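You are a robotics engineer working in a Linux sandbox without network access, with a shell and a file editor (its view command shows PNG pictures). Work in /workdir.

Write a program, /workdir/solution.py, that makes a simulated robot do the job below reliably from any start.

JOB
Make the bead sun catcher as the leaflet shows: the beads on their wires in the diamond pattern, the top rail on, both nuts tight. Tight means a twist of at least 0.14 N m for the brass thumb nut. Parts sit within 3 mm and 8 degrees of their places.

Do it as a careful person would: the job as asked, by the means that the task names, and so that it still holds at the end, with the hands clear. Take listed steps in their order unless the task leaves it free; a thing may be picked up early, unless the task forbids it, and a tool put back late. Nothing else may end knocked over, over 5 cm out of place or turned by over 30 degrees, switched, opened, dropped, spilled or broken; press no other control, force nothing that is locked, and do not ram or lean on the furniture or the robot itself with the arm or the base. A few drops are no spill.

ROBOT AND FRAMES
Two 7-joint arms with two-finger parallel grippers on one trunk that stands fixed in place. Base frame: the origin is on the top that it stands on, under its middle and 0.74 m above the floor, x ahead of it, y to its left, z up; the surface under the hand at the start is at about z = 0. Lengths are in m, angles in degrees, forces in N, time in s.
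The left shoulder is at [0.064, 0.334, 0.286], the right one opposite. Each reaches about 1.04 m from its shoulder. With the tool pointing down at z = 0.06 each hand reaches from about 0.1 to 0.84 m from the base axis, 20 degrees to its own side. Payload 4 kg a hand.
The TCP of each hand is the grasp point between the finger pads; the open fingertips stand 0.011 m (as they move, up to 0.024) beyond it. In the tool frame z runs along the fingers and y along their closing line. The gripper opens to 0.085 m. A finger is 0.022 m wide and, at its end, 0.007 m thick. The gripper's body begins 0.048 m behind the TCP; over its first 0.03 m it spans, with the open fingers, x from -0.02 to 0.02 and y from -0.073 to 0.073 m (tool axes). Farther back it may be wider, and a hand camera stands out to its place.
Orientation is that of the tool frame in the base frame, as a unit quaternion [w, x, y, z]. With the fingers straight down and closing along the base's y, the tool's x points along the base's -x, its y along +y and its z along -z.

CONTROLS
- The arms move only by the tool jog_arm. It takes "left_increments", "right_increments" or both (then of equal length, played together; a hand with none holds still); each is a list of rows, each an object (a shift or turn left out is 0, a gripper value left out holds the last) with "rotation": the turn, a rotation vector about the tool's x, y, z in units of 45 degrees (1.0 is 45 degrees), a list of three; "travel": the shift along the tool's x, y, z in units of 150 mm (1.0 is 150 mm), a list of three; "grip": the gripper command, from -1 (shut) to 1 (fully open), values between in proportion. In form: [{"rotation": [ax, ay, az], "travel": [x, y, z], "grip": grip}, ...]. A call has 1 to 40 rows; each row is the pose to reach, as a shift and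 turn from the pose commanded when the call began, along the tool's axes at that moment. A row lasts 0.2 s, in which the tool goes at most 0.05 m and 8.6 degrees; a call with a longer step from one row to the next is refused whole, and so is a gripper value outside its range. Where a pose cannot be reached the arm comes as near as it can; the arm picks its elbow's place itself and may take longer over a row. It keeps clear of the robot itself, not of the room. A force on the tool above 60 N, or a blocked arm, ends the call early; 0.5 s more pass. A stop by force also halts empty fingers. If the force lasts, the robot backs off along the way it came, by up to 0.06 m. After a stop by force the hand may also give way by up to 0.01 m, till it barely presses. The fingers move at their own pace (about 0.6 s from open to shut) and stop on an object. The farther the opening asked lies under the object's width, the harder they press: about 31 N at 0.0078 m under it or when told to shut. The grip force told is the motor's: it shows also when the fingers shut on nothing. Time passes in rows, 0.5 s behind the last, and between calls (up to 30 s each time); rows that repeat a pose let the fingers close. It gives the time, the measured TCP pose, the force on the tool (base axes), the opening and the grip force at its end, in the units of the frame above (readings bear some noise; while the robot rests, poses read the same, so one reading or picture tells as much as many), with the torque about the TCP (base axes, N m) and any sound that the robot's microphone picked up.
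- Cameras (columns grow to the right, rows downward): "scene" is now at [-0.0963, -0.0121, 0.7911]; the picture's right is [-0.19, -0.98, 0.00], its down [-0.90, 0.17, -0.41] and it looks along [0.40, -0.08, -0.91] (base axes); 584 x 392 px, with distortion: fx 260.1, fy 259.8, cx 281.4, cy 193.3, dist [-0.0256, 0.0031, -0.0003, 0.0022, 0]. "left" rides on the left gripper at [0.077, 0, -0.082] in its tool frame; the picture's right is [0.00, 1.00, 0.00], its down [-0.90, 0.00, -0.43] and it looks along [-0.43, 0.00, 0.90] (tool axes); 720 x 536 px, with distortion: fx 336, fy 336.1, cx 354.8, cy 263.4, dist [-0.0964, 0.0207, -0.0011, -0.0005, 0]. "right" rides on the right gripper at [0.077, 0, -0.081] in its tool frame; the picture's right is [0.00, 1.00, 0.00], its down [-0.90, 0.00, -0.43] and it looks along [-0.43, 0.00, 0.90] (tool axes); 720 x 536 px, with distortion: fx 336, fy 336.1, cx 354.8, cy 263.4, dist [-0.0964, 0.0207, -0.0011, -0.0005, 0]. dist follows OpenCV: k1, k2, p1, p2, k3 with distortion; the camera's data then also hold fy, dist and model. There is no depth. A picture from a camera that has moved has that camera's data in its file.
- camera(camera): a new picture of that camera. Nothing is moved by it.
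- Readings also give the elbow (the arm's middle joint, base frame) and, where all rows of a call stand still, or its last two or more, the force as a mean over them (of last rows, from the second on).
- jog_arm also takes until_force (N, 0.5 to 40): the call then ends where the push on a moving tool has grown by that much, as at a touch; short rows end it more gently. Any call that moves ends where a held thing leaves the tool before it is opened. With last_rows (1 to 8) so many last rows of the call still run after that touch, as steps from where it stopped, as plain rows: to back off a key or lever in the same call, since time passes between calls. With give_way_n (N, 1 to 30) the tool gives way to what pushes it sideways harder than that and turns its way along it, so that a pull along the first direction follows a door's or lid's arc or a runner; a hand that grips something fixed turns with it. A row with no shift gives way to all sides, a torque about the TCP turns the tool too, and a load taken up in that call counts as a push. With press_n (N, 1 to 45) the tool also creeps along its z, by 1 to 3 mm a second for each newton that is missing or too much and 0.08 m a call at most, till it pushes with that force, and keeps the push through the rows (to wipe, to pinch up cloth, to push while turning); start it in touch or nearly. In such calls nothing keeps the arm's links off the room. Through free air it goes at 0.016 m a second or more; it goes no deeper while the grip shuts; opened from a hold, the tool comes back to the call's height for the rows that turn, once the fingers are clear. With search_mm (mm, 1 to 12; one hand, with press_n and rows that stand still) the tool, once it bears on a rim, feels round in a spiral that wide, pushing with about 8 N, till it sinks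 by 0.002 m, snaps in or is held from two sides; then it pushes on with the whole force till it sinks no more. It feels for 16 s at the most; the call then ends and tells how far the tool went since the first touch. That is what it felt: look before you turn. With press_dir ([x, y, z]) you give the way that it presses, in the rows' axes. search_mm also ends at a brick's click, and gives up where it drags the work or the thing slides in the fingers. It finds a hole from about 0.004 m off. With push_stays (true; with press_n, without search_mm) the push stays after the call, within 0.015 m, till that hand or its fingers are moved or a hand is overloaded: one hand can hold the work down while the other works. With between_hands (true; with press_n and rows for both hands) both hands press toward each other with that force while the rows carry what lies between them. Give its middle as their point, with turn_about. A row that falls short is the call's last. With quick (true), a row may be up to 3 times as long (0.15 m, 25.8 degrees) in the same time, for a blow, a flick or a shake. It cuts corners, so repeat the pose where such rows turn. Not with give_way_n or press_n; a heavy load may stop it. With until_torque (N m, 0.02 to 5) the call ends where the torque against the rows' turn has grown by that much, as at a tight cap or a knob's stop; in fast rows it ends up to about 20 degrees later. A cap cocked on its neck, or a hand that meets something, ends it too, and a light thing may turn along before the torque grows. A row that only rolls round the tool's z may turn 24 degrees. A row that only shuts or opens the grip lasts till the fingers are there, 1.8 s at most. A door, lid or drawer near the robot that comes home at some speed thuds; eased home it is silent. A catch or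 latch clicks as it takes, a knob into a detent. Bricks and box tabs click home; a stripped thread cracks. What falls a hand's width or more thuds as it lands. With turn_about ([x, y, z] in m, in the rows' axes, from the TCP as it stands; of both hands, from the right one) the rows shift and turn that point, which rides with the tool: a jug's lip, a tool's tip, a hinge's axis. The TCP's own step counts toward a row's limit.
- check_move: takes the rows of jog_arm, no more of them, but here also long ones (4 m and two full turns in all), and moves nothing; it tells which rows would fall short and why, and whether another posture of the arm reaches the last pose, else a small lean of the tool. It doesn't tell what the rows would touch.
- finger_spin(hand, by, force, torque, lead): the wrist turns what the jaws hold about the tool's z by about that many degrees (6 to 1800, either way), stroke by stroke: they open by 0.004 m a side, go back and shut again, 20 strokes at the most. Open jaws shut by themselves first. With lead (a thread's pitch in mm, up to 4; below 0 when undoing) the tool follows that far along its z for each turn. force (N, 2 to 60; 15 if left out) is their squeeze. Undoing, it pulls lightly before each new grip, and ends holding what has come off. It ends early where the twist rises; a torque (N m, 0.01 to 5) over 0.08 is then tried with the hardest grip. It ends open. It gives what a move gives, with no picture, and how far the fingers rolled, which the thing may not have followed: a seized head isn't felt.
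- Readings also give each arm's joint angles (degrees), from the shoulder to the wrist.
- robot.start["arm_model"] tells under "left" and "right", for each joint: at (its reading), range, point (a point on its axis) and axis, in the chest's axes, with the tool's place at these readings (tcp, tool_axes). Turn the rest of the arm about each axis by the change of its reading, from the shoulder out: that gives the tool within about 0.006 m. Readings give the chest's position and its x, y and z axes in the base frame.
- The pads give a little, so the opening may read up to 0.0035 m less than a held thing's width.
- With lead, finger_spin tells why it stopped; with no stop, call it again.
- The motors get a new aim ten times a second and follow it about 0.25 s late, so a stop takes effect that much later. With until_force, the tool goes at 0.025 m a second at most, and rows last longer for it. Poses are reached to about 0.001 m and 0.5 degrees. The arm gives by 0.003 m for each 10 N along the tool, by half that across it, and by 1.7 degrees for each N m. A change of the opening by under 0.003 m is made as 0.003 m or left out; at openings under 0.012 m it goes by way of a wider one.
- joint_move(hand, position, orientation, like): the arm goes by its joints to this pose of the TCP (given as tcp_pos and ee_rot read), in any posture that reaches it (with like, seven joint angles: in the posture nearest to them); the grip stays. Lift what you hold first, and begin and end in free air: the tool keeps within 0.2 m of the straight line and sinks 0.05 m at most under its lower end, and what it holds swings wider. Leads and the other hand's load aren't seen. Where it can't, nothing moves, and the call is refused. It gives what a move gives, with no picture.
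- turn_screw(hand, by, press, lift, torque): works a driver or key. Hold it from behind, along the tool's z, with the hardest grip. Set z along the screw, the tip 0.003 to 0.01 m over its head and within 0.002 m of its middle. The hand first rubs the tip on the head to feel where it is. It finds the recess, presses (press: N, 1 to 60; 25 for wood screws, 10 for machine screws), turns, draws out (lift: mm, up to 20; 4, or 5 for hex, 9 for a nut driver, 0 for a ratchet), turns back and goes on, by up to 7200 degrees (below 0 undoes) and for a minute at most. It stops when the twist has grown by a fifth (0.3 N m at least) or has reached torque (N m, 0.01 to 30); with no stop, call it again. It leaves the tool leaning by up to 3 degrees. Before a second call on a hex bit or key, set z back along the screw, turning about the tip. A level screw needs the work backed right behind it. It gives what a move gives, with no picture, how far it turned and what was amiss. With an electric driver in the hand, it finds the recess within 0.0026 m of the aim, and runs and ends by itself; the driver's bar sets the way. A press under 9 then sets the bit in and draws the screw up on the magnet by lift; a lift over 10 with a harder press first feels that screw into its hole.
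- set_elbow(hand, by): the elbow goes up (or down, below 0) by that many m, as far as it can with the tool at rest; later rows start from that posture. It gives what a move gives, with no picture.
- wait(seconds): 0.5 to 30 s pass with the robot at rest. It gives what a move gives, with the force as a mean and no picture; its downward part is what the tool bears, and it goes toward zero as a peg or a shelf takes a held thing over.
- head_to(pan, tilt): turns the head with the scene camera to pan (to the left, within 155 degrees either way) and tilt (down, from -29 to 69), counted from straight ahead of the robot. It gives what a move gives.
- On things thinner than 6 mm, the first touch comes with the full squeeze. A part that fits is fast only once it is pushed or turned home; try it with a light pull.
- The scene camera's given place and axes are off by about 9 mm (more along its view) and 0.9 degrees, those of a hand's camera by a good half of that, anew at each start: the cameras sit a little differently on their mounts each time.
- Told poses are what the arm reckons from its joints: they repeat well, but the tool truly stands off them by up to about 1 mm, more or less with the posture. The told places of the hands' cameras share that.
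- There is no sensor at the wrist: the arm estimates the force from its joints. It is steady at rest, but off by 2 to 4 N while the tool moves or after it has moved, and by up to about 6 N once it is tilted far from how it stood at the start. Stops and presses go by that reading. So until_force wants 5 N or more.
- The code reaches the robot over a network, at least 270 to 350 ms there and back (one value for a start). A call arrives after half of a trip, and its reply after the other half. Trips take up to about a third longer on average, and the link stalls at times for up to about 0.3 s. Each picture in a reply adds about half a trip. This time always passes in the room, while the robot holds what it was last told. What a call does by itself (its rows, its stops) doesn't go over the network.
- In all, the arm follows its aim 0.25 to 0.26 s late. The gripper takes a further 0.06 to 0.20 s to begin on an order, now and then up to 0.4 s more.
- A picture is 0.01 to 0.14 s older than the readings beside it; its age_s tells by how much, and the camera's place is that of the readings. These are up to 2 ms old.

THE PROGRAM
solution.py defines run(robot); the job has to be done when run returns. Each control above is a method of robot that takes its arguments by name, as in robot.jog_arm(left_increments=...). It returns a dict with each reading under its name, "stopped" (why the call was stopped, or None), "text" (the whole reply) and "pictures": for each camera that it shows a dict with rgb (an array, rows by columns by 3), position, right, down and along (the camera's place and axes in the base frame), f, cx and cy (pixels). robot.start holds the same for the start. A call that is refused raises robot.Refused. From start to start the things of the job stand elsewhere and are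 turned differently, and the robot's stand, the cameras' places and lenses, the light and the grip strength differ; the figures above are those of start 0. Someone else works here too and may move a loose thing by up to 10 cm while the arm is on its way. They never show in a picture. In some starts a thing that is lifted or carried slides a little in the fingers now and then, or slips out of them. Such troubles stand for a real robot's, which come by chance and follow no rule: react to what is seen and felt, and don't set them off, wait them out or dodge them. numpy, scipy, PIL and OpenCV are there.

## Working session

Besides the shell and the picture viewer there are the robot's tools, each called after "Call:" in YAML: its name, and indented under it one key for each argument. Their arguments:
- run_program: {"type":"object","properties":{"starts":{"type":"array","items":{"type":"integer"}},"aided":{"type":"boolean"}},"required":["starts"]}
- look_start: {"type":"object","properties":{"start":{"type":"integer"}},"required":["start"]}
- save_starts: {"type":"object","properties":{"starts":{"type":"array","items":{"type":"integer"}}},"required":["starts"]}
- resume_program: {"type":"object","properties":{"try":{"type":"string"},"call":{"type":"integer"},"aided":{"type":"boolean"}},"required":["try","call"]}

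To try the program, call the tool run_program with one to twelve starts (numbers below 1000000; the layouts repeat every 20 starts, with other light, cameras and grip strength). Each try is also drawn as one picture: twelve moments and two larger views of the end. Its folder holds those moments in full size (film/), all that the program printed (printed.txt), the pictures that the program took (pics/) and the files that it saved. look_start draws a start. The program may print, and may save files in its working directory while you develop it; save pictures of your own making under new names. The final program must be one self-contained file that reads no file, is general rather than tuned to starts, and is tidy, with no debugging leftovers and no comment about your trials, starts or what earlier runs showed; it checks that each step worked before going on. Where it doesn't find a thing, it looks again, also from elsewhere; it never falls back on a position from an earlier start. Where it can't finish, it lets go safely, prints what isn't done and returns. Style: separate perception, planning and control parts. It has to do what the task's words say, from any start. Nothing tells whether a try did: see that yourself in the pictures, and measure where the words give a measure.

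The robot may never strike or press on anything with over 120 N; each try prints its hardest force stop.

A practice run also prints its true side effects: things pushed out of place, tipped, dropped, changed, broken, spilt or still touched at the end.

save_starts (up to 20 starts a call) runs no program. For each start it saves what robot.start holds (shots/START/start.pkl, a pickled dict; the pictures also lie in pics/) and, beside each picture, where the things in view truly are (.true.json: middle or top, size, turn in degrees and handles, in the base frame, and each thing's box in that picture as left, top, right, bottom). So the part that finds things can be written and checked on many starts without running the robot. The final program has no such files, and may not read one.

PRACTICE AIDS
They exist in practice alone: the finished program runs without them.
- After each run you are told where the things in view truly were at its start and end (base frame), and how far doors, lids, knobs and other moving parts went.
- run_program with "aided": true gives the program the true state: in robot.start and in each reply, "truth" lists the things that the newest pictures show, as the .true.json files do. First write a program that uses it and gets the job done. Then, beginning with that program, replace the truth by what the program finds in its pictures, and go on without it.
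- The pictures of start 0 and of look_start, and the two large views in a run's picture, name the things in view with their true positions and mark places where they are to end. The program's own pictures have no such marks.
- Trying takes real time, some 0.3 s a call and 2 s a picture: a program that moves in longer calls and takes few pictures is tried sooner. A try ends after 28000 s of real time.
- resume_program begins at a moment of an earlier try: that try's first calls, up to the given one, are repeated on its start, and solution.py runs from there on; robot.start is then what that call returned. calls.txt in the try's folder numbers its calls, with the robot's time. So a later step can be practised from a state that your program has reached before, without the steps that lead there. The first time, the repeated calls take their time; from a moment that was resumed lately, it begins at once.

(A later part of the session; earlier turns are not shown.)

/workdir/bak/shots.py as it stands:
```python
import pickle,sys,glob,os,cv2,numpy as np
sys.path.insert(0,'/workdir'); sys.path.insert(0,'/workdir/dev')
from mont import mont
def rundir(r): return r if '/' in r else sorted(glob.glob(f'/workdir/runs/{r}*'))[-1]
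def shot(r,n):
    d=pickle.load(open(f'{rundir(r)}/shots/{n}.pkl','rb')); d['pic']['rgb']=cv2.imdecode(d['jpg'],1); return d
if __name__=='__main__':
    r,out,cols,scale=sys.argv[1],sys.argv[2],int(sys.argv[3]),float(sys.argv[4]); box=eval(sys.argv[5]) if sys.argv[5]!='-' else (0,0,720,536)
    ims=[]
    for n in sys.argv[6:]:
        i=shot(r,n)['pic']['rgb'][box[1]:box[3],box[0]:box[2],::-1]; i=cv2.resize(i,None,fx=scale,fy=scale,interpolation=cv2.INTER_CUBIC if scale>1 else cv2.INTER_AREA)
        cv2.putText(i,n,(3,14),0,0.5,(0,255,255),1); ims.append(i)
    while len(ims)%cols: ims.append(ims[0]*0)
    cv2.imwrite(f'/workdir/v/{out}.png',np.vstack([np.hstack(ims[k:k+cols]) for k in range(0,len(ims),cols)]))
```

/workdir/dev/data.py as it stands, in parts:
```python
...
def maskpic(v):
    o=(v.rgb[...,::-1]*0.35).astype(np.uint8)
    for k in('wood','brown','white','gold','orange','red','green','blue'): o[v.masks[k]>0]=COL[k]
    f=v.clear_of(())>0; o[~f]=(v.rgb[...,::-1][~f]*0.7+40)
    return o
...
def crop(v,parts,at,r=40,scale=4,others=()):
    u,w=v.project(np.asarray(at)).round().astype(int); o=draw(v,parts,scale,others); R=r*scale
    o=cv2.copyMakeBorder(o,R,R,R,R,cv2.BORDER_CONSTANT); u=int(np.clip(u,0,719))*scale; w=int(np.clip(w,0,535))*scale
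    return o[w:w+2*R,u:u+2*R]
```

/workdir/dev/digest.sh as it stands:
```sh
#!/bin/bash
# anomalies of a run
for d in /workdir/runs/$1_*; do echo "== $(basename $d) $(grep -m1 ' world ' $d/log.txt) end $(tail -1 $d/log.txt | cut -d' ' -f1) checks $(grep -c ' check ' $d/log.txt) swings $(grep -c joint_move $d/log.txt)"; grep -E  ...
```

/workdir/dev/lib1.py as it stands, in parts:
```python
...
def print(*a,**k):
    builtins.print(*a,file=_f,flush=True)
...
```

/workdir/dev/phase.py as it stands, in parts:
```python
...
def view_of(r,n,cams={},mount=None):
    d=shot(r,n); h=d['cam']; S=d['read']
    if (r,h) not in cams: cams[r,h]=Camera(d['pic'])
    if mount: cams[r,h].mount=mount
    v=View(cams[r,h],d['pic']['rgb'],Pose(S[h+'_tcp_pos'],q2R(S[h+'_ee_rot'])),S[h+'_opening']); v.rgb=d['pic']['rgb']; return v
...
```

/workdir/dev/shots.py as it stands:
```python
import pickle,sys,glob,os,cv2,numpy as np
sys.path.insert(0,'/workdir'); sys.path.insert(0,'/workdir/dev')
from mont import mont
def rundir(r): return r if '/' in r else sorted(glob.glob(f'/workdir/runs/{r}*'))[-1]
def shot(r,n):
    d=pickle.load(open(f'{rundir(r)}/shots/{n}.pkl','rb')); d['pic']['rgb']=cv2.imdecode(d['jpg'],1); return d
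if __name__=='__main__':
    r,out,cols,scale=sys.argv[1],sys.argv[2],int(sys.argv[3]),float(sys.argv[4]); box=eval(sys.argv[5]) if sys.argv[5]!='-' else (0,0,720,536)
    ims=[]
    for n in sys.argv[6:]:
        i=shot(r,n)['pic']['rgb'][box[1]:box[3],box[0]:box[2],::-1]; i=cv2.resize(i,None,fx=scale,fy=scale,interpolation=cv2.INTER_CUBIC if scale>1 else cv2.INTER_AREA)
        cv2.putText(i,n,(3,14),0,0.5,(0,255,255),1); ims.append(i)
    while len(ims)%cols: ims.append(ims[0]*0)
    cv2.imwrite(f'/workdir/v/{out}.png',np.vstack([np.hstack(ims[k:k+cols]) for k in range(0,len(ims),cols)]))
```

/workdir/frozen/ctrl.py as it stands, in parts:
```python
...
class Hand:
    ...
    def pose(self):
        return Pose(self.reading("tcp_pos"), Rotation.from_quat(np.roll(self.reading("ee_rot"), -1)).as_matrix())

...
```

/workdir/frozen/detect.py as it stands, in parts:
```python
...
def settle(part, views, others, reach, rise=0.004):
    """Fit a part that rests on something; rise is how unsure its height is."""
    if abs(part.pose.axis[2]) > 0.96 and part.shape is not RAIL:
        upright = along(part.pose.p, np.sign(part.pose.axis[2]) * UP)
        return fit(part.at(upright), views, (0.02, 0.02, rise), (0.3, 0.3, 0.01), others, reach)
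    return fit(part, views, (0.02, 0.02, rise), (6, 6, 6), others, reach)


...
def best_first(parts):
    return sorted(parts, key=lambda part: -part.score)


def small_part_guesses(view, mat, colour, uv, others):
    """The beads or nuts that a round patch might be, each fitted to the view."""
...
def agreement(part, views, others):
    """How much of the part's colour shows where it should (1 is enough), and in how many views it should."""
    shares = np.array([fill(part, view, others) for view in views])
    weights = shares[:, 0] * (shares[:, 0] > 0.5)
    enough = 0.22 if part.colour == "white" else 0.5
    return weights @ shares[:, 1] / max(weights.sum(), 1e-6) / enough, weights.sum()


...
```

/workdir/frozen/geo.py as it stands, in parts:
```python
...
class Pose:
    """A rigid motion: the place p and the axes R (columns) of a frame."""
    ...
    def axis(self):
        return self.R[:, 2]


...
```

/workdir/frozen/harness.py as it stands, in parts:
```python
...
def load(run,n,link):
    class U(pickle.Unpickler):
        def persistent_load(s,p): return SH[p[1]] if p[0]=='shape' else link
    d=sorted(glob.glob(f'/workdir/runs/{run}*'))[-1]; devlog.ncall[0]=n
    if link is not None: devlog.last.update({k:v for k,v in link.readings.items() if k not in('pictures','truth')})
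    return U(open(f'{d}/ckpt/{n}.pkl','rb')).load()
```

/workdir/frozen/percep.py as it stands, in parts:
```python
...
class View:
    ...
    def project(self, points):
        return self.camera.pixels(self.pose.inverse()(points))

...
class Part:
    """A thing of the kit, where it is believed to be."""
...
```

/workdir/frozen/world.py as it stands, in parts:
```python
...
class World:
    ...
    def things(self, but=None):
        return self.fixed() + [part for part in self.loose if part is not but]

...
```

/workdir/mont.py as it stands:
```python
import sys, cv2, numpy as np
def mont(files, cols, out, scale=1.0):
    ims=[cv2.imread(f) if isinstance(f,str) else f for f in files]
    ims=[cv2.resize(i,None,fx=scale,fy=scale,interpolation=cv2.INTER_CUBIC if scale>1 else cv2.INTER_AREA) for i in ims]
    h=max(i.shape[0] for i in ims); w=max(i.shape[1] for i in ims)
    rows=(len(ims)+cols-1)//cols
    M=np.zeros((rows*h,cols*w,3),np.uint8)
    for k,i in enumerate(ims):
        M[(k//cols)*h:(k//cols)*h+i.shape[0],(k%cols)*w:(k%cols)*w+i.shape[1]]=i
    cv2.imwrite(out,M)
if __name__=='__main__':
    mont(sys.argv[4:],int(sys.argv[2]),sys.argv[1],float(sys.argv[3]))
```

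Call:
run_program:
  starts: [21,22,26,28]

```text
start 21: the program ran to its end; ended at 1244 s after 458 calls; force stops 0; side effects: none; picture: runs/016_start21/film.png
truly, at the start (base frame, m): sun catcher base middle [0.443, 0.053, 0.068], turned -83.0 degrees; blue resin bead middle [0.163, 0.03, 0.011], turned 79.0 degrees; white resin bead middle [0.453, 0.246, 0.021], turned 151.0 degrees; red resin bead middle [0.304, -0.036, 0.021], turned -59.0 degrees; white resin bead middle [0.424, 0.329, 0.021], turned -95.0 degrees; blue resin bead middle [0.167, 0.167, 0.011], turned 44.0 degrees; white resin bead middle [0.245, -0.174, 0.021], turned -103.0 degrees; red resin bead middle [0.229, 0.245, 0.021], turned -11.0 degrees; yellow resin bead middle [0.408, -0.119, 0.021], turned -78.0 degrees; red resin bead middle [0.285, 0.177, 0.021], turned -138.0 degrees; white resin bead middle [0.347, -0.091, 0.021], turned -96.0 degrees; blue resin bead middle [0.349, 0.38, 0.011], turned -49.0 degrees; white resin bead middle [0.273, -0.288, 0.011], turned 115.0 degrees; red resin bead middle [0.291, 0.094, 0.021], turned 125.0 degrees; white resin bead middle [0.287, -0.223, 0.021], turned -90.0 degrees; blue resin bead middle [0.168, 0.355, 0.011], turned 1.0 degrees
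truly, at the end (base frame, m): sun catcher base middle [0.446, 0.055, 0.068], turned -85.0 degrees; blue resin bead middle [0.451, -0.004, 0.045], turned 137.0 degrees; white resin bead middle [0.449, 0.025, 0.045], turned 111.0 degrees; red resin bead middle [0.449, 0.025, 0.067], turned -28.0 degrees; white resin bead middle [0.444, 0.084, 0.045], turned -133.0 degrees; blue resin bead middle [0.441, 0.112, 0.045], turned -13.0 degrees; white resin bead middle [0.44, 0.113, 0.067], turned -68.0 degrees; red resin bead middle [0.446, 0.055, 0.089], turned -49.0 degrees; yellow resin bead middle [0.446, 0.054, 0.067], turned -67.0 degrees; red resin bead middle [0.444, 0.083, 0.067], turned -128.0 degrees; white resin bead middle [0.45, -0.003, 0.067], turned -70.0 degrees; blue resin bead middle [0.44, 0.112, 0.089], turned -30.0 degrees; white resin bead middle [0.444, 0.083, 0.089], turned 176.0 degrees; red resin bead middle [0.445, 0.055, 0.045], turned 136.0 degrees; pale top rail middle [0.446, 0.055, 0.108], turned 95.0 degrees; dark side post middle [0.455, -0.043, 0.068], turned -74.0 degrees
The sun catcher is made and both nuts are tight.

start 22: the program ran to its end; ended at 1354 s after 511 calls; force stops 0; side effects: none; picture: runs/016_start22/film.png
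truly, at the start (base frame, m): sun catcher base middle [0.35, -0.043, 0.068], turned -90.0 degrees; blue resin bead middle [0.136, -0.327, 0.011], turned 4.0 degrees; white resin bead middle [0.271, 0.065, 0.021], turned 45.0 degrees; red resin bead middle [0.301, -0.253, 0.021], turned 73.0 degrees; white resin bead middle [0.346, 0.12, 0.021], turned -16.0 degrees; blue resin bead middle [0.287, 0.281, 0.011], turned 174.0 degrees; white resin bead middle [0.144, -0.299, 0.011], turned -169.0 degrees; red resin bead middle [0.483, 0.168, 0.011], turned 91.0 degrees; yellow resin bead middle [0.508, -0.347, 0.011], turned 59.0 degrees; red resin bead middle [0.156, 0.19, 0.012], turned 89.0 degrees; white resin bead middle [0.495, -0.292, 0.011], turned 117.0 degrees; blue resin bead middle [0.395, 0.138, 0.021], turned 70.0 degrees; white resin bead middle [0.197, -0.186, 0.021], turned -118.0 degrees; red resin bead middle [0.488, 0.112, 0.012], turned 113.0 degrees; white resin bead middle [0.334, -0.368, 0.011], turned -131.0 degrees; blue resin bead middle [0.277, 0.013, 0.021], turned 132.0 degrees
truly, at the end (base frame, m): sun catcher base middle [0.35, -0.041, 0.068], turned -92.0 degrees; blue resin bead middle [0.353, 0.016, 0.089], turned -101.0 degrees; white resin bead middle [0.348, -0.099, 0.067], turned 27.0 degrees; red resin bead middle [0.351, -0.042, 0.045], turned 56.0 degrees; white resin bead middle [0.349, -0.07, 0.045], turned -43.0 degrees; white resin bead middle [0.351, -0.013, 0.089], turned -125.0 degrees; red resin bead middle [0.35, -0.07, 0.067], turned 164.0 degrees; yellow resin bead middle [0.35, -0.041, 0.067], turned 99.0 degrees; red resin bead middle [0.351, -0.012, 0.067], turned 25.0 degrees; white resin bead middle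 [0.351, -0.012, 0.045], turned 171.0 degrees; blue resin bead middle [0.347, -0.1, 0.045], turned 62.0 degrees; white resin bead middle [0.35, -0.07, 0.089], turned -102.0 degrees; red resin bead middle [0.351, -0.041, 0.089], turned -43.0 degrees; white resin bead middle [0.353, 0.016, 0.067], turned -118.0 degrees; blue resin bead middle [0.352, 0.017, 0.045], turned 92.0 degrees; pale top rail middle [0.35, -0.042, 0.108], turned -92.0 degrees
The sun catcher is made and both nuts are tight.

start 26: the program ran to its end; ended at 1172 s after 453 calls; force stops 0; side effects: none; picture: runs/016_start26/film.png
truly, at the start (base frame, m): sun catcher base middle [0.35, 0.007, 0.068], turned -90.0 degrees; blue resin bead middle [0.142, -0.203, 0.011], turned -39.0 degrees; white resin bead middle [0.395, 0.264, 0.021], turned -39.0 degrees; red resin bead middle [0.382, -0.349, 0.011], turned 57.0 degrees; white resin bead middle [0.169, 0.197, 0.012], turned 50.0 degrees; blue resin bead middle [0.355, 0.331, 0.011], turned -133.0 degrees; white resin bead middle [0.238, 0.001, 0.021], turned -180.0 degrees; red resin bead middle [0.44, 0.279, 0.021], turned 103.0 degrees; yellow resin bead middle [0.454, -0.186, 0.021], turned 102.0 degrees; red resin bead middle [0.207, 0.144, 0.021], turned 110.0 degrees; white resin bead middle [0.484, -0.264, 0.012], turned 69.0 degrees; blue resin bead middle [0.426, 0.178, 0.021], turned 113.0 degrees; white resin bead middle [0.141, -0.293, 0.011], turned 84.0 degrees; red resin bead middle [0.33, 0.19, 0.021], turned -178.0 degrees; white resin bead middle [0.485, -0.316, 0.011], turned 57.0 degrees; blue resin bead middle [0.228, 0.304, 0.021], turned 110.0 degrees
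truly, at the end (base frame, m): sun catcher base middle [0.351, 0.006, 0.068], turned -93.0 degrees; blue resin bead middle [0.347, -0.052, 0.089], turned -43.0 degrees; white resin bead middle [0.349, -0.023, 0.045], turned -73.0 degrees; red resin bead middle [0.349, -0.023, 0.067], turned 101.0 degrees; white resin bead middle [0.349, -0.024, 0.089], turned 111.0 degrees; blue resin bead middle [0.353, 0.063, 0.045], turned -143.0 degrees; white resin bead middle [0.353, 0.034, 0.045], turned -168.0 degrees; red resin bead middle [0.35, 0.005, 0.045], turned 61.0 degrees; yellow resin bead middle [0.35, 0.006, 0.067], turned 128.0 degrees; red resin bead middle [0.353, 0.035, 0.067], turned 88.0 degrees; white resin bead middle [0.353, 0.034, 0.089], turned -45.0 degrees; blue resin bead middle [0.348, -0.053, 0.045], turned 99.0 degrees; white resin bead middle [0.353, 0.063, 0.067], turned -2.0 degrees; red resin bead middle [0.35, 0.006, 0.089], turned 176.0 degrees; white resin bead middle [0.347, -0.052, 0.067], turned 73.0 degrees; blue resin bead middle [0.353, 0.063, 0.089], turned 44.0 degrees
The sun catcher is made and both nuts are tight.

start 28: the program ran to its end; ended at 1121 s after 394 calls; force stops 0; side effects: none; picture: runs/016_start28/film.png
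truly, at the start (base frame, m): sun catcher base middle [0.35, 0.007, 0.068], turned -90.0 degrees; blue resin bead middle [0.243, -0.116, 0.021], turned 23.0 degrees; white resin bead middle [0.254, 0.163, 0.021], turned -49.0 degrees; red resin bead middle [0.371, -0.298, 0.021], turned -41.0 degrees; white resin bead middle [0.436, 0.359, 0.011], turned -89.0 degrees; blue resin bead middle [0.318, 0.161, 0.021], turned -12.0 degrees; white resin bead middle [0.17, -0.133, 0.011], turned -115.0 degrees; red resin bead middle [0.366, 0.17, 0.021], turned -45.0 degrees; yellow resin bead middle [0.43, -0.177, 0.021], turned -43.0 degrees; red resin bead middle [0.143, 0.222, 0.011], turned -11.0 degrees; white resin bead middle [0.371, -0.187, 0.021], turned 34.0 degrees; blue resin bead middle [0.456, 0.158, 0.021], turned -72.0 degrees; white resin bead middle [0.172, -0.349, 0.011], turned 109.0 degrees; red resin bead middle [0.368, 0.331, 0.011], turned -90.0 degrees; white resin bead middle [0.31, -0.324, 0.012], turned -1.0 degrees; blue resin bead middle [0.294, 0.241, 0.021], turned 174.0 degrees
truly, at the end (base frame, m): sun catcher base middle [0.351, 0.003, 0.068], turned -92.0 degrees; blue resin bead middle [0.348, -0.055, 0.089], turned 4.0 degrees; white resin bead middle [0.351, 0.032, 0.045], turned -72.0 degrees; red resin bead middle [0.35, -0.026, 0.067], turned -27.0 degrees; white resin bead middle [0.351, -0.026, 0.045], turned -125.0 degrees; blue resin bead middle [0.353, 0.06, 0.045], turned -1.0 degrees; white resin bead middle [0.349, -0.054, 0.067], turned -57.0 degrees; red resin bead middle [0.352, 0.003, 0.045], turned -51.0 degrees; yellow resin bead middle [0.351, 0.003, 0.067], turned -21.0 degrees; red resin bead middle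 [0.352, 0.032, 0.067], turned -38.0 degrees; white resin bead middle [0.353, 0.061, 0.067], turned 66.0 degrees; blue resin bead middle [0.349, -0.055, 0.045], turned -87.0 degrees; white resin bead middle [0.35, -0.026, 0.089], turned -179.0 degrees; red resin bead middle [0.351, 0.003, 0.089], turned -107.0 degrees; white resin bead middle [0.352, 0.032, 0.089], turned 69.0 degrees; blue resin bead middle [0.353, 0.06, 0.089], turned -180.0 degrees
The sun catcher is made and both nuts are tight.
```

```bash
cd /workdir; dev/digest.sh 016; grep -h "rail guesses" runs/016*/log.txt
```

```text
== 016_start21 34 world [0.4424 0.0529 0.0341] 0.5526 (17 2 2 1) end 1244 checks 0 swings 6
563   #293 jog_arm l 5  [0.1572 -0.1205 0.0920]  F (1 1 0) op 0.0000 24 : the held thing left the tool
563 LOST [0.1572 -0.1205 0.0920]
566 new rail [0.1607 -0.1204 0.0060] [0.0000 -0.0000 1.0000] 0.8112
850   #345 jog_arm r 5  [0.5052 -0.1839 0.0931]  F (0 2 -3) op 0.0000 23 : the held thing left the tool
850 LOST [0.5052 -0.1839 0.0931]
890 survey (2 0 1 0)
964 survey (2 0 1 0)
== 016_start22 37 world [0.3494 -0.0426 0.0343] 0.5276 (16 2 3 1) end 1354 checks 12 swings 11
347 INSPECT nut [0.4628 -0.1376 0.0180]
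353 INSPECT nut [0.5082 -0.3472 0.0080]
358 INSPECT nut [0.4579 0.2239 0.0180]
403 survey (4 2 3 0)
403 INSPECT nut [0.5080 -0.3468 0.0080]
467 new orange bead [0.3428 0.2370 0.0210] [0.0000 -0.0000 1.0000] 0.5784
519 new blue bead [0.1349 -0.3265 0.0110] [0.0000 -0.0000 1.0000] 0.5584
613 survey (2 2 2 1)
657 survey (2 1 2 1)
703   #352 jog_arm r 7 {'until_force': 6} [0.3545 -0.0624 0.1339]  F (-2 2 0) op 0.0232 38 : touch
712   #359 jog_arm r 7 {'until_force': 6} [0.3542 -0.0634 0.1338]  F (-1 2 -1) op 0.0232 38 : touch
737 new orange bead [0.3436 0.2367 0.0210] [-0.0000 -0.0000 1.0000] 0.5056
764 EASE True
805 survey (2 1 2 1)
== 016_start26 37 world [0.3493 0.0077 0.0343] 0.4935 (17 2 2 1) end 1172 checks 20 swings 4
402   #206 jog_arm r 8 {'until_force': 6} [0.3511 -0.0419 0.1028]  F (0 -2 1) op 0.0237 43 : touch
415 EASE True
540   #293 jog_arm l 8 {'until_force': 6} [0.3515 0.0569 0.1410]  F (1 1 0) op 0.0231 43 : touch
596   #328 jog_arm l 11 {'until_force': 6} [0.3643 0.1042 0.1933]  F (1 -1 2) op 0.0216 43 : touch
603   #333 jog_arm l 11 {'until_force': 6} [0.3646 0.1039 0.1971]  F (0 0 3) op 0.0216 43 : touch
619 DRAG rail [0.1695 -0.0208 0.0060] left [-30.0 0.0000 0.0000] [-0.0192 0.0161 0.0000]
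630   #348 jog_arm l 11 {'until_force': 5} [0.1706 -0.0197 0.0357]  F (-1 1 3) op 0.0000 33 : touch
== 016_start28 35 world [0.3498 0.0074 0.0342] 0.4952 (17 2 2 1) end 1121 checks 0 swings 2
374 base [-0.2605 0.3285 -0.0534] -0.0317 0.7114 False
378 REPLAN [105.1 -0.0489 0.0000] True
516   #265 jog_arm l 8 {'until_force': 6} [0.3497 0.0582 0.1374]  F (-2 3 -2) op 0.0232 32 : touch
524   #270 jog_arm l 8 {'until_force': 6} [0.3500 0.0584 0.1159]  F (-5 3 -2) op 0.0232 32 : touch
555 rail guesses (0.7313 0.7416 0.9184 0.6670 0.5669)
571 rail guesses (0.7355 0.7558 0.9102 0.6636 0.5673)
855 rail guesses (0.4875 0.5700 0.7219 0.6793 0.6362)
624 rail guesses (0.4451 0.5013 0.6592 0.5115 0.4387)
638 rail guesses (0.5839 0.5698 0.7005 0.6169 0.6048)
643 rail guesses (0.7258 0.7377 0.7846 0.5960 0.5052)
595 rail guesses (0.7948 0.8066 0.9000 0.6561 0.5582)
```

View /workdir/runs/016_start26/film.png

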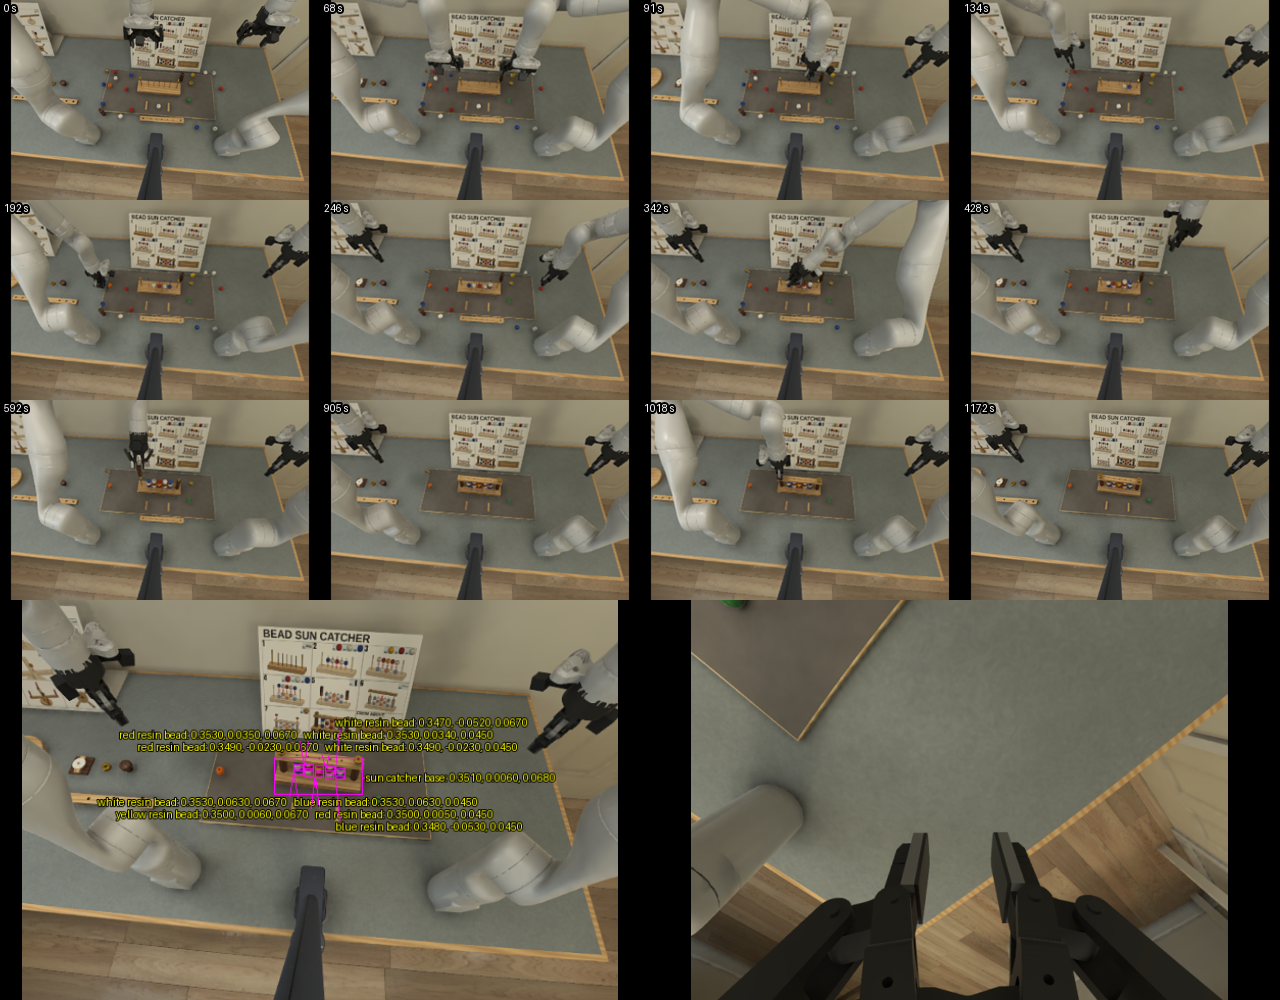

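```bash
cd /workdir; f(){ awk -v a=$2 -v b=$3 '$1>=a && $1<=b' runs/$1/log.txt | grep -vE " check | slid |$4" | sed -E 's/J \([^)]*\)//; s/; the commanded.*//' | cut -c1-175; }; f 016_start21 550 580 "xxx"; echo; f 016_start21 835 1010 "jog_arm . [0-9]+  \[0.[234]|camera|joint_move| base "
```

```text
555   #288 jog_arm l 17  [0.1552 -0.1362 0.0907]  F (0 0 -1) op 0.0424 0  
555   #289 camera left rt 732
555 rail guesses (0.7313 0.7416 0.9184 0.6670 0.5669)
555 sharpen rail [0.1556 -0.1209 0.0060] rail [0.1573 -0.1208 0.0065] [0.0027 -0.0030 1.0000] 0.9184 (2.0 1.0)
557   #290 jog_arm l 2  [0.1571 -0.1216 0.0670]  F (0 0 0) op 0.0376 0  
560   #291 jog_arm l 2 {'until_force': 8} [0.1578 -0.1199 0.0258]  F (1 1 1) op 0.0376 0  
561   #292 jog_arm l 1  [0.1579 -0.1202 0.0258]  F (1 1 1) op 0.0279 29  
563   #293 jog_arm l 5  [0.1572 -0.1205 0.0920]  F (1 1 0) op 0.0000 24 stopped in row 5 (left hand): the held thing left the tool
563 LOST [0.1572 -0.1205 0.0920]
566   #295 jog_arm l 10  [0.2499 -0.1204 0.1896]  F (1 1 -1) op 0.0497 0  
566   #296 camera left rt 742
566 new rail [0.1607 -0.1204 0.0060] [0.0000 -0.0000 1.0000] 0.8112
566 MOVE top rail left [0.1607 -0.1204 0.0060] [-94.2 -0.0000 -0.0000] [-83.5 0.0000 0.0000] True 1.7
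571   #298 jog_arm l 10  [0.1595 -0.1344 0.0915]  F (0 2 1) op 0.0368 0  
571   #299 camera left rt 748
571 rail guesses (0.7355 0.7558 0.9102 0.6636 0.5673)
571 sharpen rail [0.1607 -0.1204 0.0060] rail [0.1607 -0.1207 0.0061] [0.0023 -0.0039 1.0000] 0.9102 (2.0 1.0)
573   #300 jog_arm l 2  [0.1592 -0.1362 0.0662]  F (0 1 1) op 0.0368 0  
576   #301 jog_arm l 2 {'until_force': 8} [0.1604 -0.1351 0.0272]  F (-2 1 1) op 0.0368 0  
577   #302 jog_arm l 1  [0.1606 -0.1350 0.0275]  F (0 2 2) op 0.0279 28  
579   #303 jog_arm l 5  [0.1592 -0.1354 0.0909]  F (0 1 -1) op 0.0279 29  

841   #340 jog_arm r 16  [0.5064 -0.1847 0.0921]  F (0 3 0) op 0.0360 0  
841 sharpen nut [0.4821 -0.1831 0.0112] nut [0.4823 -0.1831 0.0112] [0.9991 -0.0292 0.0298] 0.5054 (2.0 1.0)
844   #342 jog_arm r 2  [0.5008 -0.1836 0.0683]  F (0 2 -1) op 0.0360 0  
846   #343 jog_arm r 2 {'until_force': 8} [0.4951 -0.1826 0.0283]  F (0 1 -1) op 0.0360 0  
850   #345 jog_arm r 5  [0.5052 -0.1839 0.0931]  F (0 2 -3) op 0.0000 23 stopped in row 5 (right hand): the held thing left the tool
850 LOST [0.5052 -0.1839 0.0931]
890 survey (2 0 1 0)
890     green bead [0.2860 -0.1107 0.0210] 1.0000 0.4418
890     orange bead [0.3436 0.3379 0.0210] 1.0000 0.5026
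890     nut [0.5164 -0.1956 0.0046] 0.4366 0.4450
890 MOVE nut 2 right [0.5164 -0.1956 0.0046] [-165.2 0.0000 0.0000] [150.0 64.1 -0.0000] False 6.9
904   #376 jog_arm r 14  [0.5070 -0.1980 0.0910]  F (2 2 -2) op 0.0356 0  
904 sharpen nut [0.5164 -0.1956 0.0046] nut [0.5165 -0.1948 0.0047] [-0.8734 -0.2370 0.4255] 0.4150 (2.0 1.0)
907   #378 jog_arm r 2  [0.5079 -0.1973 0.0673]  F (2 0 -1) op 0.0356 0  
909   #379 jog_arm r 2 {'until_force': 8} [0.5081 -0.1977 0.0269]  F (2 0 -2) op 0.0356 0  
911   #380 jog_arm r 1  [0.5081 -0.1969 0.0268]  F (2 0 -2) op 0.0220 28  
913   #381 jog_arm r 5  [0.5069 -0.1979 0.0914]  F (2 2 -3) op 0.0220 29  
918 held [0.6895 0.2210 -2.0] 6.5 0.3773
923   #386 jog_arm r 8 {'until_force': 6} [0.3882 -0.1740 0.0371]  F (2 1 3) op 0.0220 29  
929 sharpen nut [0.3810 -0.1611 0.0213] nut [0.3837 -0.1631 0.0213] [-0.0000 -0.0000 1.0000] 0.1115 (1.3 1.0)
964 survey (2 0 1 0)
964     green bead [0.2855 -0.1107 0.0210] 1.0000 0.5011
964     orange bead [0.3440 0.3381 0.0210] 1.0000 0.4958
964     nut [0.3919 -0.1692 0.0200] 0.4947 0.5432
964 MOVE nut 2 right [0.3919 -0.1692 0.0200] [117.4 0.0000 0.0000] [150.0 60.3 -0.0000] False 6.3
980 sharpen nut [0.3919 -0.1692 0.0200] nut [0.3930 -0.1695 0.0200] [-0.3867 0.7173 0.5796] 0.6577 (2.0 1.0)
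985   #419 jog_arm r 2 {'until_force': 8} [0.3892 -0.1650 0.0413]  F (1 0 -2) op 0.0360 0  
993 held [-1.7 0.1105 2.9] 0.2361 0.4792
998   #426 jog_arm r 7 {'until_force': 6} [0.3879 -0.1723 0.0367]  F (2 1 -1) op 0.0216 29  
1004 sharpen nut [0.3810 -0.1603 0.0169] nut [0.3810 -0.1613 0.0169] [0.0000 -0.0000 1.0000] 0.5867 (1.9 1.0)
1004 MOVE nut 2 right [0.3812 -0.1618 0.0180] [150.0 0.0000 0.0000] [155.6 0.0000 0.0000] True 0.5974
1009 sharpen nut [0.3812 -0.1618 0.0180] nut [0.3821 -0.1628 0.0180] [0.0001 -0.0001 1.0000] 0.5769 (1.9 1.0)
```

```bash
cd /workdir; f(){ awk -v a=$2 -v b=$3 '$1>=a && $1<=b' runs/$1/log.txt | grep -vE " slid |$4" | sed -E 's/J \([^)]*\)//; s/; the commanded.*//' | cut -c1-190; }; f 016_start22 347 420 "jog_arm|joint_move| base |     | check " | grep -v "camera .* rt 5[0-9][0-9]x" | grep -B1 -E "sharpen|MOVE|INSPECT"; echo; f 016_start22 560 870 "jog_arm|camera| base |     (green|orange|nut|rail)"
```

```text
347 seat white bead of row 2, wire 5 [-0.4880 0.8246 3.4] 0.5057 (4.1 1.0)
347 INSPECT nut [0.4628 -0.1376 0.0180]
353   #172 camera right rt 473
353 sharpen nut [0.4628 -0.1376 0.0180] nut [0.4626 -0.1380 0.0180] [-0.0000 0.0000 1.0000] 0.5845 (2.0 1.0)
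353 INSPECT nut [0.5082 -0.3472 0.0080]
358   #175 camera right rt 479
358 sharpen nut [0.5082 -0.3472 0.0080] nut [0.5068 -0.3477 0.0080] [0.0000 0.0000 1.0000] 0.3635 (1.1 1.0)
358 INSPECT nut [0.4579 0.2239 0.0180]
368   #180 camera left rt 489
368 sharpen nut [0.4579 0.2239 0.0180] nut [0.4582 0.2244 0.0180] [0.0000 0.0002 1.0000] 0.6355 (1.9 1.0)
--
403 survey (4 2 3 0)
403 INSPECT nut [0.5080 -0.3468 0.0080]

567 held ([-0.6030 -0.0428 1.7] 0.4375 0.6191)
572 lowered 0.0344 -0.0004
577 seat blue bead of row 3, wire 5 [-0.2547 0.1100 -0.7819] 0.3986 (1.6 0.5533)
588   #294 joint_move r 0  [0.4198 -0.2200 0.3000]  F (0 1 -1) op 0.0324 0  
595   #297 joint_move l 0  [0.4199 0.2200 0.2996]  F (2 2 0) op 0.0321 0  
613 survey (2 2 2 1)
613     spacer [0.2462 0.1239 0.0440] 1.0000 0.4590
613     spacer [0.4536 -0.1828 0.0440] 1.0000 0.4308
628   #315 joint_move l 0  [0.4204 0.2202 0.3000]  F (0 2 1) op 0.0853 0  
636   #318 joint_move r 0  [0.4201 -0.2203 0.3001]  F (0 -1 0) op 0.0853 0  
657 survey (2 1 2 1)
657     red bead [0.4872 0.1122 0.0121] 0.2400 0.4473
657     spacer [0.2463 0.1240 0.0440] 1.0000 0.4993
657 MOVE red bead of row 3, wire 3 right [0.4872 0.1122 0.0121] [1.6 60.0 -0.0000] [-89.6 -43.9 -0.0000] True 5.6
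683 sharpen red bead [0.4872 0.1122 0.0121] red bead [0.4886 0.1121 0.0120] [0.9418 0.0325 0.3345] 0.5327 (2.0 1.0)
697 held ([-2.8 -0.1163 3.8] 1.4 0.6665)
703 lowered 0.0020 0.0182
706 held ([-0.1849 0.0064 0.2292] 0.4178 0.6868)
712 lowered 0.0021 0.0176
715 held ([-0.0078 -0.0185 0.0256] 0.3652 0.6972)
719 lowered 0.0199 0.0002
724 seat red bead of row 3, wire 3 [0.0266 0.0495 -0.3487] 0.4148 (0.0000 0.0000)
732 seat red bead of row 3, wire 3 [0.6042 -0.2166 -1.2] 0.3708 (1.8 1.0)
732 MOVE spacer 1 right [0.2463 0.1240 0.0440] [100.0 0.0000 0.0000] [90.4 -0.0000 0.0000] True 0.7818
737 sharpen spacer [0.2463 0.1240 0.0440] spacer [0.2470 0.1235 0.0440] [-0.0003 0.0002 1.0000] 0.3384 (1.7 1.0)
737 new orange bead [0.3436 0.2367 0.0210] [-0.0000 -0.0000 1.0000] 0.5056
749 held ([-1.6 -0.1853 2.2] 0.7353 0.5236)
756 lowered 0.0905 0.0005
760 seat spacer 1 [0.2133 0.4194 1.6] 0.3588 (1.7 1.0)
760   #388 check right hand would fall short: row 6, 7, 8 (row 6: joint 6, 7 at its end (1 is at the shoulder); short by 0.037 m and 0.0 degrees; another posture of the arm reaches the last 
760   #389 check right hand would fall short: row 8, 9 (row 8: joint 6, 7 at its end (1 is at the shoulder); short by 0.034 m and 0.0 degrees; another posture of the arm reaches the last pos
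760   #390 check right hand would fall short: row 6, 7, 8 (row 6: joint 6, 7 at its end (1 is at the shoulder); short by 0.037 m and 0.0 degrees; another posture of the arm reaches the last 
760   #391 check right hand would fall short: row 8, 9 (row 8: joint 6, 7 at its end (1 is at the shoulder); short by 0.034 m and 0.0 degrees; another posture of the arm reaches the last pos
760   #392 check right hand would fall short: row 6, 7, 8 (row 6: joint 6, 7 at its end (1 is at the shoulder); short by 0.037 m and 1.0 degrees; another posture of the arm reaches the last 
760   #393 check right hand would fall short: row 8, 9 (row 8: joint 6, 7 at its end (1 is at the shoulder); short by 0.035 m and 0.0 degrees; another posture of the arm reaches the last pos
760   #394 check right hand would fall short: row 6, 7, 8 (row 6: joint 6, 7 at its end (1 is at the shoulder); short by 0.037 m and 0.0 degrees; another posture of the arm reaches the last 
760   #395 check right hand would fall short: row 8, 9 (row 8: joint 6, 7 at its end (1 is at the shoulder); short by 0.034 m and 0.0 degrees; another posture of the arm reaches the last pos
764 EASE True
779   #400 joint_move r 0  [0.4196 -0.2198 0.2992]  F (-1 1 -1) op 0.0305 0  
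786   #403 joint_move l 0  [0.4198 0.2201 0.2998]  F (0 2 2) op 0.0853 0  
805 survey (2 1 2 1)
805     spacer [0.4534 -0.1826 0.0440] 1.0000 0.4224
805 MOVE spacer 2 right [0.4534 -0.1826 0.0440] [110.0 0.0000 0.0000] [135.4 0.0000 0.0000] True 0.2035
827 sharpen spacer [0.4534 -0.1826 0.0440] spacer [0.4541 -0.1825 0.0439] [-0.0006 0.0002 1.0000] 0.3847 (1.8 1.0)
839 held ([-2.1 -0.0242 2.3] 0.6612 0.4216)
847 lowered 0.0904 0.0006
850 seat spacer 2 [-0.1571 0.0283 -2.2] 0.3581 (1.8 1.0)
850 MOVE top rail right [0.1398 -0.0125 0.0060] [84.0 0.0004 0.0005] [90.8 0.0000 0.0000] True 0.5193
855 rail guesses (0.4875 0.5700 0.7219 0.6793 0.6362)
855 sharpen rail [0.1398 -0.0125 0.0060] rail [0.1396 -0.0127 0.0065] [-0.0000 -0.0040 1.0000] 0.7219 (2.0 1.0)
867 held ([0.4889 -0.0265 0.1062] 0.0956 0.6787)
```

```bash
cd /workdir; awk '$1>=403 && $1<=425' runs/016_start22/log.txt | grep -E "camera|sharpen|    " | cut -c1-160; python dev/shots.py 016_start22 a 3 0.74 - 175 $(awk '$1>=404 && $1<=425' runs/016_start22/log.txt | grep camera | head -1 | sed -E 's/.*#([0-9]+).*/\1/') $(grep -B1 "683 sharpen" runs/016_start22/log.txt | head -1 | sed -E 's/.*#([0-9]+).*/\1/') $(grep -B1 "737 sharpen" runs/016_start22/log.txt | head -1 | sed -E 's/.*#([0-9]+).*/\1/') $(awk '$1>=596 && $1<=613' runs/016_start22/log.txt | grep camera | sed -n '3,4p' | sed -E 's/.*#([0-9]+).*/\1/')
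```

```text
403   #203 camera left rt 531
403   #204 camera right rt 533
403     blue bead [0.2861 0.2805 0.0110] 1.0000 0.4806
403     green bead [0.2874 -0.2109 0.0210] 1.0000 0.5142
403     nut [0.4581 0.2240 0.0180] 1.0000 0.5010
403     nut [0.5080 -0.3468 0.0080] 1.0000 0.4242
403     nut [0.4630 -0.1372 0.0180] 1.0000 0.5181
403     spacer [0.2462 0.1239 0.0440] 1.0000 0.4784
403     spacer [0.4540 -0.1824 0.0440] 1.0000 0.3676
403     white bead [0.1975 -0.1858 0.0210] 1.0000 0.4639
403     white bead [0.1442 -0.2989 0.0110] 1.0000 0.5006
```

View /workdir/v/a.png

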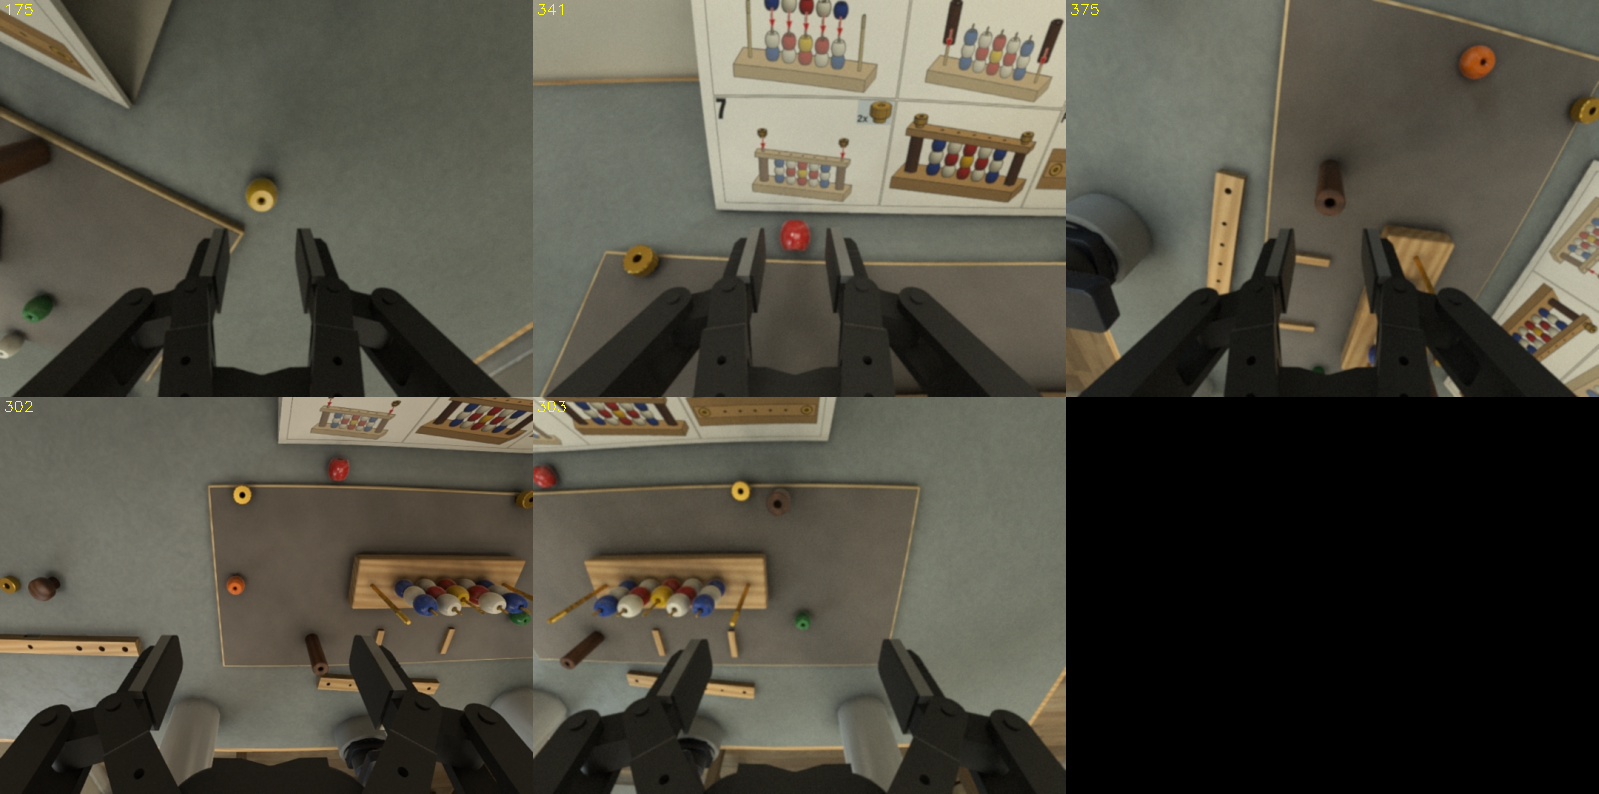

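```bash
cd /workdir/dev; cat > ck.py <<'E'
# offline access to a dev run: checkpoints, views
import sys; sys.path.insert(0,'/workdir/dev')
from phase import *
import job, harness, glob, os, detect
def ckpts(r): return sorted(int(os.path.basename(f)[:-4]) for f in glob.glob(f'/workdir/runs/{r}/ckpt/*.pkl'))
def job_at(r,n):
    J=harness.load(r,max([k for k in ckpts(r) if k<=n] or ckpts(r)[:1]),None); return J
def views_of(r,J,ns): 
    cams={(r,h.name):h.camera for h in J.hands}; return [view_of(r,n,cams) for n in ns]
def tours(r):
    out=[];cur=[]
    for l in open(f'/workdir/runs/{r}/log.txt'):
        w=l.split()
        if len(w)>2 and w[2]=='camera': cur.append(int(w[1][1:]))
        elif len(w)>2 and w[2]=='joint_move': cur=[]
        elif len(w)>1 and w[1] in('world','survey'): out.append(cur[-12:]); cur=[]
    return out
E
cat > /tmp/m.py <<'E'
import sys; sys.path.insert(0,'/workdir/dev')
from ck import *
r='016_start22'; J=job_at(r,174); w=J.world; v,=views_of(r,J,[175])
part=[p for p in w.loose if p.shape is NUT and p.pose.p[1]<-0.3][0]; others=w.things(but=part)
seen=settle(part,[v],others,8,0.0005); print(seen.score)
G=best_first(small_part_guesses(v,w.mat,'yellow',v.project(seen.pose.p),others))
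for g in G[:8]: s=settle(g,[v],others,4,0.0005); print(g.name,g.pose.p,g.pose.axis.round(2),'%.2f %.2f'%(g.score,s.score),agreement(s,[v],others))
b=settle(Part(BEAD,'yellow',Pose([0.508,-0.347,0.011])),[v],others,8,0.0005); print(b.pose.p,b.score)
cv2.imwrite('/workdir/v/a.png',np.hstack([crop(v,[x],x.pose.p,35,6) for x in (seen,G[0],b)]+[cv2.resize(maskpic(v)[228:298,318:388],None,fx=6,fy=6,interpolation=0)]))
E
python /tmp/m.py
```

```text
0.36352529709986786
yellow bead [ 0.5083 -0.3472  0.0114] [0. 0. 1.] 0.38 0.38 (np.float64(1.2933333333333332), np.float64(1.0))
nut [ 0.5072 -0.3475  0.0087] [0. 0. 1.] 0.37 0.36 (np.float64(1.1282051282051282), np.float64(1.0))
nut [ 0.5078 -0.3462  0.0103] [ 0.7  -0.56  0.44] 0.36 0.36 (np.float64(1.2307692307692308), np.float64(1.0))
nut [ 0.5076 -0.3492  0.0102] [0.19 0.82 0.53] 0.33 0.33 (np.float64(1.064102564102564), np.float64(1.0))
nut [ 0.5071 -0.3488  0.0105] [-0.36  0.75  0.56] 0.30 0.35 (np.float64(0.8846153846153846), np.float64(1.0))
yellow bead [ 0.5083 -0.348   0.0114] [-0.87  0.49  0.06] 0.28 0.31 (np.float64(1.2266666666666666), np.float64(1.0))
nut [ 0.5096 -0.3474  0.0111] [0.22 0.98 0.01] 0.27 0.27 (np.float64(1.294871794871795), np.float64(1.0))
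nut [ 0.5069 -0.3462  0.0111] [-0.53 -0.84 -0.1 ] 0.27 0.29 (np.float64(1.0256410256410255), np.float64(1.0))
[ 0.5082 -0.3473  0.011 ] 0.38441836809253094
```

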